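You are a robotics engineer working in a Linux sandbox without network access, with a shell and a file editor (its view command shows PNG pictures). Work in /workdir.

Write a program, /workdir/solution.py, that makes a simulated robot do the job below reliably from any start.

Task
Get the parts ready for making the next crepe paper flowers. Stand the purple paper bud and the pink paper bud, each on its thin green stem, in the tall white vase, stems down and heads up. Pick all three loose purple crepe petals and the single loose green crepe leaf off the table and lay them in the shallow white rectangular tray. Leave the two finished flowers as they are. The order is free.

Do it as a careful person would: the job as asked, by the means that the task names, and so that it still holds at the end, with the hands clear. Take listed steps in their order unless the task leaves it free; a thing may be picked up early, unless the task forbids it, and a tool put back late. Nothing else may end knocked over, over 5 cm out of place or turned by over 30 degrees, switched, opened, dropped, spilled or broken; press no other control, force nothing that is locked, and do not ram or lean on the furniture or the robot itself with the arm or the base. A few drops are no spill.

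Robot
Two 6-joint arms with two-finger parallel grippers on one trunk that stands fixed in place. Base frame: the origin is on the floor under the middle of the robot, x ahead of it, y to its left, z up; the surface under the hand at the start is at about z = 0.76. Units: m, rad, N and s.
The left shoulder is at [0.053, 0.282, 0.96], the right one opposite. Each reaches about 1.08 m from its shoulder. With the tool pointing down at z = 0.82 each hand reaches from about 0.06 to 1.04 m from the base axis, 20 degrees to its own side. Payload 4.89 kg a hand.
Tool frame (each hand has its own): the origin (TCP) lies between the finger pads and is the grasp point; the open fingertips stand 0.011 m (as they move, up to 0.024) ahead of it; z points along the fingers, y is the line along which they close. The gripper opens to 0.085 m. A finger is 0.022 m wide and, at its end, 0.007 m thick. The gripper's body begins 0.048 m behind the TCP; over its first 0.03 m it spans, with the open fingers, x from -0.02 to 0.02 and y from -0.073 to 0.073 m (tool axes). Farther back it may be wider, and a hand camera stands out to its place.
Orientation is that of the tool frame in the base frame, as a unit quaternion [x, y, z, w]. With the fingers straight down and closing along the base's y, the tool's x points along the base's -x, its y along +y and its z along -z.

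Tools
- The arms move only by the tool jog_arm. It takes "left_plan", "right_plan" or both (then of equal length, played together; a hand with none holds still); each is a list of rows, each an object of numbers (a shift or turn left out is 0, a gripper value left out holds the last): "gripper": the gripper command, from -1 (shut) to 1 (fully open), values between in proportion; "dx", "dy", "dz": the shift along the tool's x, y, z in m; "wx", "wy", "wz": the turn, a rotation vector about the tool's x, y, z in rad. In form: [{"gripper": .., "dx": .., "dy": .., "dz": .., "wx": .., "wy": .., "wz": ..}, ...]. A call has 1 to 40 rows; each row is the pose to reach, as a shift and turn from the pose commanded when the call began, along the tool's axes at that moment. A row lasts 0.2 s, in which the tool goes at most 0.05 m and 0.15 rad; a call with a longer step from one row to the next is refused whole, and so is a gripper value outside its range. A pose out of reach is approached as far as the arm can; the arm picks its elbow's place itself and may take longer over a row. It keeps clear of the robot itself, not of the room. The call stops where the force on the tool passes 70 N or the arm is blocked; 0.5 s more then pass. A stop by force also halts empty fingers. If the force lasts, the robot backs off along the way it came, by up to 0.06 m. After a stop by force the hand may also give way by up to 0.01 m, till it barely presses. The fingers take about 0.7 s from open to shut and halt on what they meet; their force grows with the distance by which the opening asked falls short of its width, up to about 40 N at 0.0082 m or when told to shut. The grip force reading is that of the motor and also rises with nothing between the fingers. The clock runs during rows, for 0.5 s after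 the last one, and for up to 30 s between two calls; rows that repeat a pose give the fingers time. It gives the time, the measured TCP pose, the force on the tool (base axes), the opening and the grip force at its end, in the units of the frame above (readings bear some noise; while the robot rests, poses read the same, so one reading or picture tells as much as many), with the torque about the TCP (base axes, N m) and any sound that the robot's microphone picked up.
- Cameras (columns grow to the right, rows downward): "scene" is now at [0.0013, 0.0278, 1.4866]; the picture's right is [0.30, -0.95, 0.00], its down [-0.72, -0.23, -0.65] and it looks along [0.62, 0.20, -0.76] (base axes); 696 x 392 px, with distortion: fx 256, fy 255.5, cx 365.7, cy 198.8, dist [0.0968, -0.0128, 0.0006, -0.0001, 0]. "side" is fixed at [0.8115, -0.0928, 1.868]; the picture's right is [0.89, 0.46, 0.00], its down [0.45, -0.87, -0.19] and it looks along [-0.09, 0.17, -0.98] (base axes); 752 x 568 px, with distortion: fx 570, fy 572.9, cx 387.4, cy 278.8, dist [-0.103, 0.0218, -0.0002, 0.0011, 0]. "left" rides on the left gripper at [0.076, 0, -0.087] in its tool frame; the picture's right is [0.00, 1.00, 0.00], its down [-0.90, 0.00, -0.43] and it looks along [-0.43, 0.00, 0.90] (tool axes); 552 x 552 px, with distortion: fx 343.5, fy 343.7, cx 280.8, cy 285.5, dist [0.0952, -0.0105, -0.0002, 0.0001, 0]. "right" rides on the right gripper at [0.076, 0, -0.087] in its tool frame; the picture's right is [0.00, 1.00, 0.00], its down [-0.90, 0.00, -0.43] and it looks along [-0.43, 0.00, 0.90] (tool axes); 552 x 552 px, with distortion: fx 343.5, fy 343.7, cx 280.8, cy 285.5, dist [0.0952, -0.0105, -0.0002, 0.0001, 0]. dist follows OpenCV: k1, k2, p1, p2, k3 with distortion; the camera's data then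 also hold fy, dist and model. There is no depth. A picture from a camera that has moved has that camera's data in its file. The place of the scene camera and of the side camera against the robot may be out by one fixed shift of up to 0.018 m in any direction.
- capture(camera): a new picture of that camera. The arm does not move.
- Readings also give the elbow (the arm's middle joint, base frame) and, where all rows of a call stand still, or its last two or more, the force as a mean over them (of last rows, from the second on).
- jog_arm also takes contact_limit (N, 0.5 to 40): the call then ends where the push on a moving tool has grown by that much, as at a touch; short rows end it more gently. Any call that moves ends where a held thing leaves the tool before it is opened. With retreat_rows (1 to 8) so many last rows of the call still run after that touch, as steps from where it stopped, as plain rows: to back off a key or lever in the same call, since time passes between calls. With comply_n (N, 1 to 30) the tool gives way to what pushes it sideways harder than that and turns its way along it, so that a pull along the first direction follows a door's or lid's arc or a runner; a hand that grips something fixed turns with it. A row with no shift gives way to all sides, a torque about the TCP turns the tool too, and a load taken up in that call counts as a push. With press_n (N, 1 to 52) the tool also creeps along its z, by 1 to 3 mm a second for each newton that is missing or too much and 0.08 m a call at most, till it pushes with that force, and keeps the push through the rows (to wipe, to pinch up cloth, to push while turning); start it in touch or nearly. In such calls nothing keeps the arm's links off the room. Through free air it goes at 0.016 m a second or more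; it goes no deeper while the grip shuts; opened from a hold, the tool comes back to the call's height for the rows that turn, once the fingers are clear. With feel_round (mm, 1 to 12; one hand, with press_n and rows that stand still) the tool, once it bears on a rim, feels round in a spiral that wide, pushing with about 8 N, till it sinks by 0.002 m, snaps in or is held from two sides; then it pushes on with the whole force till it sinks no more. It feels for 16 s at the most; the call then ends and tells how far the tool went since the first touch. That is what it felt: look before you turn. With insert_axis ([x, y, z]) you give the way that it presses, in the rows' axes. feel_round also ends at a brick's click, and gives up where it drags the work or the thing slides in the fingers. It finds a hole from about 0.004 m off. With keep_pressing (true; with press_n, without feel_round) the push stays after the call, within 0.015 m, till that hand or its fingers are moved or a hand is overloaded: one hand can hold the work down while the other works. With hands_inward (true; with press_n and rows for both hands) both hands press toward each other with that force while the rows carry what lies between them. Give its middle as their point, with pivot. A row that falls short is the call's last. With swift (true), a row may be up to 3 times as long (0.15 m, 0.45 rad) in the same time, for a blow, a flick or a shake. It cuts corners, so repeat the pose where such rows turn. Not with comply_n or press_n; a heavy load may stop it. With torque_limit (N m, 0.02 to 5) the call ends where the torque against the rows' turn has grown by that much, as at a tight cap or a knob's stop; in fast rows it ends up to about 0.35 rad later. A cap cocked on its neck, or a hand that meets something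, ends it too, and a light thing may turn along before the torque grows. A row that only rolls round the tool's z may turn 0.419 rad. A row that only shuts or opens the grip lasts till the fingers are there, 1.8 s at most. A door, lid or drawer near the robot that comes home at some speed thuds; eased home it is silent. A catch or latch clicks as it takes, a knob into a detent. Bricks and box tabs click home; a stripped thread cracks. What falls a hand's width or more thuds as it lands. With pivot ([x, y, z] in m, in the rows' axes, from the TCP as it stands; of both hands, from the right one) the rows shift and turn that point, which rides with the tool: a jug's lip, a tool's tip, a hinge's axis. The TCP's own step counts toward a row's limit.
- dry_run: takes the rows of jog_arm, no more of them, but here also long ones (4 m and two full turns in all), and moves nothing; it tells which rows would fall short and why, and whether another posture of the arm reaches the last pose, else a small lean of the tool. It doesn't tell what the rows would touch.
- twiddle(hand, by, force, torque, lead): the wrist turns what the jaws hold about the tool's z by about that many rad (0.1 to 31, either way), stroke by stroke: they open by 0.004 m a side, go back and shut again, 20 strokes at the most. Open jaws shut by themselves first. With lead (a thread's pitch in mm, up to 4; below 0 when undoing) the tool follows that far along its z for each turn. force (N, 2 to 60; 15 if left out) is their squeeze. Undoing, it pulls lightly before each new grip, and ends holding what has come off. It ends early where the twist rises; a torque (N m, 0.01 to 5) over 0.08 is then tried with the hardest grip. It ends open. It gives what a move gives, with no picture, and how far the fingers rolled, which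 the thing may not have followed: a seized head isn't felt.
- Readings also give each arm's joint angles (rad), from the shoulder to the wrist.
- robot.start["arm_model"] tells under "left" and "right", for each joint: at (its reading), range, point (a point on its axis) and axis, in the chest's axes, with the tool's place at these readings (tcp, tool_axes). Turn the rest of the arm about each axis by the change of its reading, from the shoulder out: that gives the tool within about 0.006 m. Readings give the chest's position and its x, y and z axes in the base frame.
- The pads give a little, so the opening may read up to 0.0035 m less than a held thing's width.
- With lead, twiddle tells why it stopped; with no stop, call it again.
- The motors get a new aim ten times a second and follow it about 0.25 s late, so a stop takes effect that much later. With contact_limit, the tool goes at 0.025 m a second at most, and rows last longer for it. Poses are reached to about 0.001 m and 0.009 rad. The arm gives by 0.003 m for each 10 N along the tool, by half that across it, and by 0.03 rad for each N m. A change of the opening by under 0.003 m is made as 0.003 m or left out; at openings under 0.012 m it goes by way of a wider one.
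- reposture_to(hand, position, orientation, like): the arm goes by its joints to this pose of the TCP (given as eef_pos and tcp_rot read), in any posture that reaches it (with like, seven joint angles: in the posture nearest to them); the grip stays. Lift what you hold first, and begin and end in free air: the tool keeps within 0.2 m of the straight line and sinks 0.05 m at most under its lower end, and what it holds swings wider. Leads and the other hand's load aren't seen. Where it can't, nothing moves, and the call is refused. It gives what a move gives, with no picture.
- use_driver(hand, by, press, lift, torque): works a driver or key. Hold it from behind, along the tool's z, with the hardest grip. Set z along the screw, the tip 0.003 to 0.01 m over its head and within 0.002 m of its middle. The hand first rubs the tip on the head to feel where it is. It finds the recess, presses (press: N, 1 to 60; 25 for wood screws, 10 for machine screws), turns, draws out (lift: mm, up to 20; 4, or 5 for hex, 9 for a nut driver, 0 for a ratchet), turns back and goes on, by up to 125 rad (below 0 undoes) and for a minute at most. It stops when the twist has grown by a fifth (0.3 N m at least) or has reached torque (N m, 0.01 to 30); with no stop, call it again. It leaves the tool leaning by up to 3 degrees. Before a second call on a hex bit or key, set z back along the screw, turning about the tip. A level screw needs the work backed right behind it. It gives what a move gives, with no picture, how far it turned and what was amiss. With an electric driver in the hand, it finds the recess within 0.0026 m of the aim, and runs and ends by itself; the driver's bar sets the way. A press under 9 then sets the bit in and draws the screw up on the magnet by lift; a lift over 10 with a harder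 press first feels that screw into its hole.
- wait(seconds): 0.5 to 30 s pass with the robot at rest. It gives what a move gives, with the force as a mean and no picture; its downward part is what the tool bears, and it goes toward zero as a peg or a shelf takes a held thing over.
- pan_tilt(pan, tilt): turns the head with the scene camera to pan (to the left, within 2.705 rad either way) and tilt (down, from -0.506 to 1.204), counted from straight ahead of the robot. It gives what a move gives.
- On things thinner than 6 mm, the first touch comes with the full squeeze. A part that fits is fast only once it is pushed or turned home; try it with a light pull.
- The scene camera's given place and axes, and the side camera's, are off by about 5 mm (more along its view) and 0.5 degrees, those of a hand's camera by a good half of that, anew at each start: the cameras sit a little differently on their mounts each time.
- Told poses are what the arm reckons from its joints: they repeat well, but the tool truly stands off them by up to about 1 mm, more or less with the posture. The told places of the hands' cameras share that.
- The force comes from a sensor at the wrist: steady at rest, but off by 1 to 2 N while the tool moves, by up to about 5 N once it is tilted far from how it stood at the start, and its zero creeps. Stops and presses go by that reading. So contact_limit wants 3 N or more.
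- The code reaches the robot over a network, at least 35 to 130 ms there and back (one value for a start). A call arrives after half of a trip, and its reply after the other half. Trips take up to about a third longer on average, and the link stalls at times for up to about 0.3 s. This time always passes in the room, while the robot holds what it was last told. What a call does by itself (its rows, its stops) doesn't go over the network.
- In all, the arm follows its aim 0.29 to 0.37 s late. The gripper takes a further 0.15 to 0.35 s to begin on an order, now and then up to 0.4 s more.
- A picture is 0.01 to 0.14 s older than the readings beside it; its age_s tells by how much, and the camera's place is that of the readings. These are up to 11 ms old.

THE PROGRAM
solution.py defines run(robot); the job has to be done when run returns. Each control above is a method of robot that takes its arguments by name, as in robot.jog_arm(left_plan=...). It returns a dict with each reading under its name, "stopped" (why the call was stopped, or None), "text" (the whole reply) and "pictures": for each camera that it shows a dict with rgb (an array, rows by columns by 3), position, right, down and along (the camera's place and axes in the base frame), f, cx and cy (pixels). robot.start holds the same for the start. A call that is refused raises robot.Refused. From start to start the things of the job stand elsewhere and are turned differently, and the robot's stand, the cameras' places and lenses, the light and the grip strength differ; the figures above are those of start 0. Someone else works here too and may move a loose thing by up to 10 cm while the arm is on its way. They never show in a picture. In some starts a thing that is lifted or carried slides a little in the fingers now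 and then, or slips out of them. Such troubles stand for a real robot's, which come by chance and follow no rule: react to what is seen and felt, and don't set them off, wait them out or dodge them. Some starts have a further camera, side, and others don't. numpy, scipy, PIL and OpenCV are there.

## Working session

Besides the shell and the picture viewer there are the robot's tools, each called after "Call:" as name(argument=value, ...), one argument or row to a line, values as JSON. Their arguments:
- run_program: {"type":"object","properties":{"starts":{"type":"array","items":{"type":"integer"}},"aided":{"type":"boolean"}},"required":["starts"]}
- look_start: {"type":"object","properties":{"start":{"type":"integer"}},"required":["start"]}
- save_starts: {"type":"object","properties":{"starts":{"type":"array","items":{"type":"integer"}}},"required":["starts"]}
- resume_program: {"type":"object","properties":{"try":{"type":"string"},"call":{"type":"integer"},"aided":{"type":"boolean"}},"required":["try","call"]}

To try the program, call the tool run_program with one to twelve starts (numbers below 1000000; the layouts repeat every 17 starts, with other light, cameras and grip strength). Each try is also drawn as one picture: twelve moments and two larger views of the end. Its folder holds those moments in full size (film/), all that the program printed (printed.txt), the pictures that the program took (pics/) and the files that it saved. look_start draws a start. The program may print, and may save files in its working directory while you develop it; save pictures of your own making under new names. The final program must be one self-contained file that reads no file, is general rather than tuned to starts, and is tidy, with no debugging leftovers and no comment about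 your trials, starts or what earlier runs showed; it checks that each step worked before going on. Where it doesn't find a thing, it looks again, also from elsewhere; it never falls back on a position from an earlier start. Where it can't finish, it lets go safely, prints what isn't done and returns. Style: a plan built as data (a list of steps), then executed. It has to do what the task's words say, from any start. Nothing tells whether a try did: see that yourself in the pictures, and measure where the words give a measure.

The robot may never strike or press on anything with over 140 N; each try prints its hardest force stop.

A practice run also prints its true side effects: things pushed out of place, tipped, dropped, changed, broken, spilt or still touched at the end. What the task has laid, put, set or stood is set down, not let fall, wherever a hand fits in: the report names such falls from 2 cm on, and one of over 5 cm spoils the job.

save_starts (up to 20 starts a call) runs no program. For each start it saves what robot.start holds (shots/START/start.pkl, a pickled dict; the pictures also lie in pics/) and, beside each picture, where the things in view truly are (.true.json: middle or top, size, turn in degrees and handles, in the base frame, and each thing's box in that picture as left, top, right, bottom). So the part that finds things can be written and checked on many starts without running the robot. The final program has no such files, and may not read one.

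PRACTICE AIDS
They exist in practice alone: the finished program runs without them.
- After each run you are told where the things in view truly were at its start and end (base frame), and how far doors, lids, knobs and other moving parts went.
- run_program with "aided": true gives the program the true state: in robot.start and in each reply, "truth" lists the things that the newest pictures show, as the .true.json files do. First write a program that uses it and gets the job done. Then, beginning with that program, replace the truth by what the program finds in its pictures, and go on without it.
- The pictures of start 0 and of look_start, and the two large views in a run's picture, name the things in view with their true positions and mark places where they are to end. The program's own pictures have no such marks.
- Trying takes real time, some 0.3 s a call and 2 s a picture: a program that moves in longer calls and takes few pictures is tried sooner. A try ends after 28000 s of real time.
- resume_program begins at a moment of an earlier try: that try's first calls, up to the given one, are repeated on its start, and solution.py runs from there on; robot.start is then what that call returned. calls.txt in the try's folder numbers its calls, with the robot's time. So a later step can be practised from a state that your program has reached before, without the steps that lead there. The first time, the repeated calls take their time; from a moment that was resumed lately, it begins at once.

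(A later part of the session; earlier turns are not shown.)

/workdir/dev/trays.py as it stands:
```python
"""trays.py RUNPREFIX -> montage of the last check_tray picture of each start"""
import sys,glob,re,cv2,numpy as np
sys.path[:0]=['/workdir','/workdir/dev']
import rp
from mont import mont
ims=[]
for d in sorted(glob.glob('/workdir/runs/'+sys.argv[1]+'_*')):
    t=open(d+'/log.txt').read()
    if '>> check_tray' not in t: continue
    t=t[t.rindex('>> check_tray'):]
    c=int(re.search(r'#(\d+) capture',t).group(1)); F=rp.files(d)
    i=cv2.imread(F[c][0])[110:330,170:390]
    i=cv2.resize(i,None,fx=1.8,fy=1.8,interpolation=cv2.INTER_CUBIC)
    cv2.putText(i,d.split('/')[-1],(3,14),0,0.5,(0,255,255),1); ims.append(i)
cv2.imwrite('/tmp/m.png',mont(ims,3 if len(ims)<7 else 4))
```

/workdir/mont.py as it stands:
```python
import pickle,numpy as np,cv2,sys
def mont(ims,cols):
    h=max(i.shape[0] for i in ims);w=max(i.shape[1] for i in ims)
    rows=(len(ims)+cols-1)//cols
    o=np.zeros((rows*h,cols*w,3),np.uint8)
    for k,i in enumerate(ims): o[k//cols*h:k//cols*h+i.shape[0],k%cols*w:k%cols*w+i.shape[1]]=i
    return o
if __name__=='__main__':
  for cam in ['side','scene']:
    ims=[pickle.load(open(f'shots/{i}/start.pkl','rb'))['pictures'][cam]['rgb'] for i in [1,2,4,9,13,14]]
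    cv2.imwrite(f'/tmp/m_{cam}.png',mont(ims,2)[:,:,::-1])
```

Call:
run_program(
  starts=[182,177,171,175,179,180],
  aided=true,
)

```text
start 182: the program ran to its end; ended at 193 s after 112 calls; force stops 0; side effects: none; picture: runs/023_start182/film.png
truly, at the start (base frame, m): paper bud middle [0.884, 0.076, 0.767], turned -88.0 degrees; tall vase middle [0.68, -0.151, 0.855], turned 149.0 degrees; paper bud middle [0.925, 0.081, 0.767], turned -91.0 degrees; crepe petal middle [0.837, -0.264, 0.761], its own corners [[0.824, -0.239, 0.762], [0.818, -0.279, 0.762], [0.853, -0.283, 0.762], [0.855, -0.242, 0.762]], 100% lying open; petal tray middle [0.427, 0.141, 0.771], turned 22.0 degrees; crepe petal middle [0.667, -0.018, 0.761], its own corners [[0.641, -0.03, 0.762], [0.681, -0.039, 0.762], [0.687, -0.003, 0.762], [0.646, 0.002, 0.761]], 100% lying open; crepe petal middle [0.763, 0.106, 0.761], its own corners [[0.741, 0.088, 0.762], [0.781, 0.089, 0.762], [0.778, 0.125, 0.762], [0.738, 0.12, 0.761]], 100% lying open; crepe leaf middle [0.6, -0.3, 0.762], its own corners [[0.557, -0.314, 0.76], [0.631, -0.314, 0.76], [0.63, -0.286, 0.766], [0.556, -0.29, 0.766]], 100% lying open
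truly, at the end (base frame, m): paper bud middle [0.884, 0.076, 0.767], turned -88.0 degrees; tall vase middle [0.68, -0.151, 0.855], turned 149.0 degrees; paper bud middle [0.925, 0.081, 0.767], turned -91.0 degrees; crepe petal middle [0.429, 0.128, 0.772], its own corners [[0.41, 0.146, 0.768], [0.42, 0.107, 0.766], [0.45, 0.118, 0.767], [0.431, 0.154, 0.768]], 97% lying open; petal tray middle [0.427, 0.141, 0.771], turned 22.0 degrees; crepe petal middle [0.463, 0.144, 0.77], its own corners [[0.442, 0.162, 0.768], [0.454, 0.123, 0.766], [0.485, 0.136, 0.766], [0.464, 0.171, 0.768]], 97% lying open; crepe petal middle [0.387, 0.137, 0.772], its own corners [[0.409, 0.122, 0.768], [0.393, 0.159, 0.767], [0.365, 0.142, 0.766], [0.389, 0.11, 0.768]], 93% lying open; crepe leaf middle [0.6, -0.3, 0.762], its own corners [[0.557, -0.314, 0.76], [0.631, -0.314, 0.76], [0.63, -0.286, 0.766], [0.556, -0.29, 0.766]], 100% lying open
truly, parts that move: glue gun switch turns from -12 (shut) to 12 (open) degrees: -12 at the start, -12 to -12 on the way, -12 at the end; glue gun trigger turns from 0 (shut) to 18 (open) degrees: -0 at the start, -0 to -0 on the way, -0 at the end
The petals and the leaf lie in the tray, and both buds stand in the vase.

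start 177: the program ran to its end; ended at 218 s after 115 calls; force stops 0; side effects: none; picture: runs/023_start177/film.png
truly, at the start (base frame, m): paper bud middle [0.934, 0.126, 0.767], turned -88.0 degrees; tall vase middle [0.791, -0.155, 0.855], turned 172.0 degrees; paper bud middle [0.975, 0.131, 0.767], turned -91.0 degrees; crepe petal middle [0.887, -0.214, 0.761], its own corners [[0.874, -0.189, 0.762], [0.868, -0.229, 0.762], [0.903, -0.233, 0.762], [0.905, -0.192, 0.762]], 100% lying open; petal tray middle [0.558, 0.065, 0.771], turned 111.0 degrees; crepe petal middle [0.717, 0.032, 0.761], its own corners [[0.691, 0.021, 0.762], [0.731, 0.011, 0.762], [0.737, 0.047, 0.762], [0.696, 0.052, 0.761]], 100% lying open; crepe petal middle [0.813, 0.156, 0.761], its own corners [[0.791, 0.138, 0.762], [0.831, 0.14, 0.762], [0.828, 0.175, 0.762], [0.788, 0.17, 0.761]], 100% lying open; crepe leaf middle [0.65, -0.25, 0.762], its own corners [[0.607, -0.264, 0.76], [0.681, -0.263, 0.76], [0.68, -0.236, 0.766], [0.607, -0.24, 0.766]], 100% lying open
truly, at the end (base frame, m): paper bud middle [0.934, 0.126, 0.767], turned -88.0 degrees; tall vase middle [0.791, -0.155, 0.855], turned 172.0 degrees; paper bud middle [0.975, 0.131, 0.767], turned -91.0 degrees; crepe petal middle [0.887, -0.214, 0.761], its own corners [[0.874, -0.189, 0.762], [0.868, -0.229, 0.762], [0.903, -0.233, 0.762], [0.905, -0.192, 0.762]], 100% lying open; petal tray middle [0.555, 0.065, 0.771], turned 111.0 degrees; crepe petal middle [0.547, 0.108, 0.771], its own corners [[0.53, 0.086, 0.768], [0.569, 0.1, 0.766], [0.554, 0.129, 0.766], [0.52, 0.107, 0.768]], 94% lying open; crepe petal middle [0.571, 0.042, 0.771], its own corners [[0.557, 0.019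, 0.768], [0.594, 0.038, 0.766], [0.575, 0.064, 0.766], [0.544, 0.038, 0.768]], 98% lying open; crepe leaf middle [0.65, -0.25, 0.762], its own corners [[0.607, -0.264, 0.76], [0.681, -0.263, 0.76], [0.68, -0.236, 0.766], [0.607, -0.24, 0.766]], 100% lying open
truly, parts that move: glue gun switch turns from -12 (shut) to 12 (open) degrees: -12 at the start, -12 to -12 on the way, -12 at the end; glue gun trigger turns from 0 (shut) to 18 (open) degrees: -0 at the start, -0 to -0 on the way, -0 at the end; wire stand turns from 0 (shut) to 95 (open) degrees: 0.1 at the start, 0.1 to 0.1 on the way, 0.1 at the end
petal: there is no room to take the piece or to slide it clear
petal: there is no room to take the piece or to slide it clear
petal: there is no room to take the piece or to slide it clear
petal: there is no room to take the piece or to slide it clear
The petals and the leaf lie in the tray, and both buds stand in the vase.

start 171: the program ran to its end; ended at 194 s after 113 calls; force stops 0; side effects: none; picture: runs/023_start171/film.png
truly, at the start (base frame, m): paper bud middle [0.884, -0.024, 0.767], turned -88.0 degrees; tall vase middle [0.66, -0.251, 0.855], turned -66.0 degrees; paper bud middle [0.925, -0.019, 0.767], turned -91.0 degrees; crepe petal middle [0.837, -0.364, 0.761], its own corners [[0.824, -0.339, 0.762], [0.818, -0.379, 0.762], [0.853, -0.383, 0.762], [0.855, -0.342, 0.762]], 100% lying open; petal tray middle [0.537, 0.05, 0.771], turned -5.0 degrees; crepe petal middle [0.667, -0.118, 0.761], its own corners [[0.641, -0.13, 0.762], [0.681, -0.139, 0.762], [0.687, -0.103, 0.762], [0.646, -0.098, 0.761]], 100% lying open; crepe petal middle [0.763, 0.006, 0.761], its own corners [[0.741, -0.012,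 0.762], [0.781, -0.011, 0.762], [0.778, 0.025, 0.762], [0.738, 0.02, 0.761]], 100% lying open; crepe leaf middle [0.6, -0.4, 0.762], its own corners [[0.557, -0.414, 0.76], [0.631, -0.414, 0.76], [0.63, -0.386, 0.766], [0.556, -0.39, 0.766]], 100% lying open
truly, at the end (base frame, m): paper bud middle [0.884, -0.024, 0.767], turned -88.0 degrees; tall vase middle [0.66, -0.251, 0.855], turned -66.0 degrees; paper bud middle [0.925, -0.019, 0.767], turned -91.0 degrees; crepe petal middle [0.54, 0.036, 0.773], its own corners [[0.528, 0.06, 0.771], [0.524, 0.02, 0.771], [0.556, 0.02, 0.766], [0.552, 0.06, 0.768]], 99% lying open; petal tray middle [0.537, 0.05, 0.771], turned -5.0 degrees; crepe petal middle [0.508, 0.042, 0.771], its own corners [[0.495, 0.066, 0.769], [0.493, 0.026, 0.765], [0.525, 0.027, 0.766], [0.517, 0.067, 0.768]], 93% lying open; crepe petal middle [0.574, 0.059, 0.772], its own corners [[0.585, 0.035, 0.769], [0.591, 0.075, 0.766], [0.559, 0.075, 0.765], [0.563, 0.035, 0.769]], 96% lying open; crepe leaf middle [0.6, -0.4, 0.762], its own corners [[0.557, -0.414, 0.76], [0.631, -0.414, 0.76], [0.63, -0.386, 0.766], [0.556, -0.39, 0.766]], 100% lying open
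truly, parts that move: glue gun trigger turns from 0 (shut) to 18 (open) degrees: -0 at the start, -0 to -0 on the way, -0 at the end; glue gun switch turns from -12 (shut) to 12 (open) degrees: -12 at the start, -12 to -12 on the way, -12 at the end; wire stand turns from 0 (shut) to 95 (open) degrees: 0.1 at the start, 0.1 to 0.1 on the way, 0.1 at the end
The petals and the leaf lie in the tray, and both buds stand in the vase.

start 175: the program ran to its end; ended at 185 s after 111 calls; force stops 0; side effects: none; picture: runs/023_start175/film.png
truly, at the start (base frame, m): paper bud middle [0.834, 0.176, 0.767], turned -88.0 degrees; tall vase middle [0.657, -0.103, 0.855], turned -37.0 degrees; paper bud middle [0.875, 0.181, 0.767], turned -91.0 degrees; crepe petal middle [0.787, -0.164, 0.761], its own corners [[0.774, -0.139, 0.762], [0.768, -0.179, 0.762], [0.803, -0.183, 0.762], [0.805, -0.142, 0.762]], 100% lying open; petal tray middle [0.417, 0.156, 0.771], turned -35.0 degrees; crepe petal middle [0.617, 0.082, 0.761], its own corners [[0.591, 0.071, 0.762], [0.631, 0.061, 0.762], [0.637, 0.097, 0.762], [0.596, 0.102, 0.761]], 100% lying open; crepe petal middle [0.713, 0.206, 0.761], its own corners [[0.691, 0.188, 0.762], [0.731, 0.19, 0.762], [0.728, 0.225, 0.762], [0.688, 0.22, 0.761]], 100% lying open; crepe leaf middle [0.55, -0.2, 0.762], its own corners [[0.507, -0.214, 0.76], [0.581, -0.213, 0.76], [0.58, -0.186, 0.766], [0.507, -0.19, 0.766]], 100% lying open
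truly, at the end (base frame, m): paper bud middle [0.834, 0.176, 0.767], turned -88.0 degrees; tall vase middle [0.657, -0.103, 0.855], turned -37.0 degrees; paper bud middle [0.875, 0.181, 0.767], turned -91.0 degrees; crepe petal middle [0.445, 0.124, 0.771], its own corners [[0.448, 0.15, 0.768], [0.423, 0.118, 0.766], [0.45, 0.101, 0.767], [0.466, 0.139, 0.767]], 97% lying open; petal tray middle [0.417, 0.156, 0.771], turned -35.0 degrees; crepe petal middle [0.425, 0.163, 0.772], its own corners [[0.422, 0.137, 0.768], [0.447, 0.169, 0.767], [0.419, 0.186, 0.766], [0.403, 0.148, 0.768]], 98% lying open; crepe petal middle [0.395, 0.186, 0.772], its own corners [[0.39, 0.161, 0.768], [0.417, 0.191, 0.767], [0.391, 0.208, 0.766], [0.372, 0.172, 0.768]], 91% lying open; crepe leaf middle [0.55, -0.2, 0.762], its own corners [[0.507, -0.214, 0.76], [0.581, -0.213, 0.76], [0.58, -0.186, 0.766], [0.507, -0.19, 0.766]], 100% lying open
truly, parts that move: glue gun trigger turns from 0 (shut) to 18 (open) degrees: -0 at the start, -0 to -0 on the way, -0 at the end; glue gun switch turns from -12 (shut) to 12 (open) degrees: -12 at the start, -12 to -12 on the way, -12 at the end; top right bits cabinet drawer slides from 0 (shut) to 94 (open) mm: 0 at the start, 0 to 0 on the way, 0 at the end
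The petals and the leaf lie in the tray, and both buds stand in the vase.

start 179: the program ran to its end; ended at 177 s after 111 calls; force stops 0; side effects: none; picture: runs/023_start179/film.png
truly, at the start (base frame, m): paper bud middle [0.784, -0.024, 0.767], turned -88.0 degrees; tall vase middle [0.858, -0.219, 0.855], turned 176.0 degrees; paper bud middle [0.825, -0.019, 0.767], turned -91.0 degrees; crepe petal middle [0.737, -0.364, 0.761], its own corners [[0.724, -0.339, 0.762], [0.718, -0.379, 0.762], [0.753, -0.383, 0.762], [0.755, -0.342, 0.762]], 100% lying open; petal tray middle [0.524, -0.248, 0.771], turned -12.0 degrees; crepe petal middle [0.567, -0.118, 0.761], its own corners [[0.541, -0.129, 0.762], [0.581, -0.139, 0.762], [0.587, -0.103, 0.762], [0.546, -0.098, 0.761]], 100% lying open; crepe petal middle [0.663, 0.006, 0.761], its own corners [[0.641, -0.012, 0.762], [0.681, -0.01, 0.762], [0.678, 0.025, 0.762], [0.638, 0.02, 0.761]], 100% lying open; crepe leaf middle [0.5, -0.4, 0.762], its own corners [[0.457, -0.414, 0.76], [0.531, -0.413, 0.76], [0.53, -0.386, 0.766], [0.457, -0.39, 0.766]], 100% lying open; glue gun switch middle [0.673, -0.622, 0.797], turned to -12.0 degrees (shut -12.0, open 12.0); glue gun middle [0.713, -0.638, 0.821], turned -90.0 degrees
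truly, at the end (base frame, m): paper bud middle [0.784, -0.024, 0.767], turned -88.0 degrees; tall vase middle [0.858, -0.219, 0.855], turned 176.0 degrees; paper bud middle [0.825, -0.019, 0.767], turned -91.0 degrees; crepe petal middle [0.482, -0.249, 0.771], its own corners [[0.479, -0.223, 0.768], [0.462, -0.259, 0.766], [0.493, -0.27, 0.766], [0.501, -0.23, 0.767]], 96% lying open; petal tray middle [0.524, -0.248, 0.771], turned -12.0 degrees; crepe petal middle [0.518, -0.254, 0.773], its own corners [[0.515, -0.228, 0.768], [0.497, -0.264, 0.769], [0.527, -0.275, 0.768], [0.536, -0.235, 0.766]], 93% lying open; crepe petal middle [0.557, -0.245, 0.771], its own corners [[0.566, -0.27, 0.768], [0.575, -0.23, 0.767], [0.542, -0.228, 0.766], [0.543, -0.269, 0.768]], 96% lying open; crepe leaf middle [0.5, -0.4, 0.762], its own corners [[0.457, -0.414, 0.76], [0.531, -0.413, 0.76], [0.53, -0.386, 0.766], [0.457, -0.39, 0.766]], 100% lying open
truly, parts that move: glue gun switch turns from -12 (shut) to 12 (open) degrees: -12 at the start, -12 to -12 on the way, -12 at the end; top right bits cabinet drawer slides from 0 (shut) to 94 (open) mm: 0 at the start, 0 to 0 on the way, 0 at the end; glue gun trigger turns from 0 (shut) to 18 (open) degrees: -0 at the start, -0 to -0 on the way, -0 at the end; wire stand turns from 0 (shut) to 95 (open) degrees: 0.1 at the start, 0.1 to 0.1 on the way, 0.1 at the end
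The petals and the leaf lie in the tray, and both buds stand in the vase.

start 180: the program ran to its end; ended at 180 s after 112 calls; force stops 0; side effects: none; picture: runs/023_start180/film.png
truly, at the start (base frame, m): paper bud middle [0.834, 0.126, 0.767], turned -88.0 degrees; tall vase middle [0.726, -0.331, 0.855], turned -104.0 degrees; paper bud middle [0.875, 0.131, 0.767], turned -91.0 degrees; crepe petal middle [0.787, -0.214, 0.761], its own corners [[0.774, -0.189, 0.762], [0.768, -0.229, 0.762], [0.803, -0.233, 0.762], [0.805, -0.192, 0.762]], 100% lying open; petal tray middle [0.482, -0.087, 0.771], turned 77.0 degrees; crepe petal middle [0.617, 0.032, 0.761], its own corners [[0.591, 0.02, 0.762], [0.631, 0.011, 0.762], [0.637, 0.047, 0.762], [0.596, 0.052, 0.761]], 100% lying open; crepe petal middle [0.713, 0.156, 0.761], its own corners [[0.691, 0.138, 0.762], [0.732, 0.139, 0.762], [0.728, 0.175, 0.762], [0.688, 0.17, 0.761]], 100% lying open; crepe leaf middle [0.55, -0.25, 0.762], its own corners [[0.507, -0.264, 0.76], [0.581, -0.264, 0.76], [0.58, -0.236, 0.766], [0.506, -0.24, 0.766]], 100% lying open
truly, at the end (base frame, m): paper bud middle [0.834, 0.126, 0.767], turned -88.0 degrees; tall vase middle [0.726, -0.331, 0.855], turned -104.0 degrees; paper bud middle [0.875, 0.131, 0.767], turned -91.0 degrees; crepe petal middle [0.48, -0.051, 0.77], its own corners [[0.506, -0.044, 0.768], [0.468, -0.031, 0.766], [0.461, -0.064, 0.766], [0.501, -0.067, 0.767]], 99% lying open; petal tray middle [0.482, -0.087, 0.771], turned 77.0 degrees; crepe petal middle [0.485, -0.087, 0.772], its own corners [[0.459, -0.095, 0.768], [0.499, -0.105, 0.766], [0.503, -0.074, 0.768], [0.462, -0.073, 0.769]], 93% lying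 open; crepe petal middle [0.482, -0.131, 0.771], its own corners [[0.455, -0.134, 0.768], [0.492, -0.152, 0.766], [0.503, -0.121, 0.766], [0.463, -0.112, 0.768]], 96% lying open; crepe leaf middle [0.55, -0.25, 0.762], its own corners [[0.507, -0.264, 0.76], [0.581, -0.264, 0.76], [0.58, -0.236, 0.766], [0.506, -0.24, 0.766]], 100% lying open
truly, parts that move: top right bits cabinet drawer slides from 0 (shut) to 94 (open) mm: 0 at the start, 0 to 0 on the way, 0 at the end; glue gun switch turns from -12 (shut) to 12 (open) degrees: -12 at the start, -12 to -12 on the way, -12 at the end; glue gun trigger turns from 0 (shut) to 18 (open) degrees: -0 at the start, -0 to -0 on the way, -0 at the end; wire stand turns from 0 (shut) to 95 (open) degrees: 0.1 at the start, 0.1 to 0.1 on the way, 0.1 at the end
The petals and the leaf lie in the tray, and both buds stand in the vase.
```

```bash
cd /workdir; grep "FOOT\|FAILED\|plan_slide" runs/023*/log.txt | cut -c6-170; python dev/trays.py 023
```

```text
023_start171/log.txt:FOOT 0.003 #40 at[0.71  0.002] x[1.  0.1] c[50  6 10] o0.75 g0.8
023_start171/log.txt:FOOT 0.003 #64 at[ 0.615 -0.109] x[ 1.  -0.2] c[50 -3 10] o0.74 g0.8
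023_start171/log.txt:  = plan_slide [Pose([ 0.8284 -0.3636  0.7839],x[-0.99  0.11  0.  ],z[-0.  0. -1.]), [-0.04  0.    0.  ]] (0.2s)
023_start171/log.txt:FOOT 0.003 #100 at[ 0.804 -0.313] x[-0.1 -1. ] c[50  5 12] o0.78 g1.5
023_start175/log.txt:  = plan_slide [Pose([ 0.7775 -0.1623  0.7839],x[ 0.81 -0.59  0.  ],z[ 0. -0. -1.]), [0.0153 0.037  0.    ]] (0.1s)
023_start175/log.txt:FOOT 0.003 #51 at[ 0.809 -0.075] x[-0.1 -1. ] c[52 -4 12] o0.78 g1.2
023_start175/log.txt:FOOT 0.003 #76 at[0.662 0.201] x[1.  0.1] c[49  4 11] o0.74 g1.6
023_start175/log.txt:FOOT 0.003 #99 at[0.566 0.089] x[ 1. -0.] c[49  5 12] o0.74 g1.2
023_start177/log.txt:FOOT 0.003 #41 at[0.76  0.152] x[1.  0.1] c[49  6 10] o0.76 g1.6
023_start177/log.txt:FOOT 0.003 #63 at[0.666 0.042] x[ 1.  -0.2] c[49  5  9] o0.75 g1.6
023_start177/log.txt:!! FAILED Failed('there is no room to take the piece or to slide it clear')
023_start177/log.txt:!! FAILED Failed('there is no room to take the piece or to slide it clear')
023_start177/log.txt:!! FAILED Failed('there is no room to take the piece or to slide it clear')
023_start177/log.txt:!! FAILED Failed('there is no room to take the piece or to slide it clear')
023_start179/log.txt:FOOT 0.005 #42 at[0.612 0.   ] x[1.  0.1] c[50 -1 10] o0.76 g0.8
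023_start179/log.txt:  = plan_slide [Pose([ 0.7279 -0.3629  0.7839],x[-0.99  0.1   0.  ],z[-0.  0. -1.]), [-0.04  0.    0.  ]] (0.2s)
023_start179/log.txt:FOOT 0.005 #75 at[ 0.702 -0.314] x[ 0. -1.] c[48  3 10] o0.75 g0.8
023_start179/log.txt:FOOT 0.005 #99 at[ 0.519 -0.109] x[ 1.  -0.2] c[46 -4  9] o0.76 g1.5
023_start180/log.txt:FOOT 0.003 #41 at[0.66  0.153] x[1.  0.1] c[50  6 10] o0.74 g1.1
023_start180/log.txt:  = plan_slide [Pose([ 0.7777 -0.2131  0.7839],x[-0.99  0.11  0.  ],z[-0.  0. -1.]), [-0.037   0.0153  0.    ]] (0.2s)
023_start180/log.txt:FOOT 0.003 #75 at[ 0.756 -0.147] x[-0.1 -1. ] c[51 -1 10] o0.8 g1.1
023_start180/log.txt:FOOT 0.003 #99 at[0.565 0.042] x[ 1.  -0.2] c[52  5 11] o0.74 g1.1
023_start182/log.txt:FOOT 0.003 #40 at[0.71 0.1 ] x[1.  0.1] c[51 -7 10] o0.74 g1.2
023_start182/log.txt:FOOT 0.003 #64 at[ 0.616 -0.01 ] x[ 1.  -0.2] c[49 -2 10] o0.76 g1.6
023_start182/log.txt:  = plan_slide [Pose([ 0.8285 -0.2642  0.7839],x[-0.99  0.11  0.  ],z[-0.  0. -1.]), [-0.04  0.    0.  ]] (0.2s)
023_start182/log.txt:FOOT 0.003 #99 at[ 0.803 -0.214] x[-0.1 -1. ] c[49  4 11] o0.75 g1.2
```

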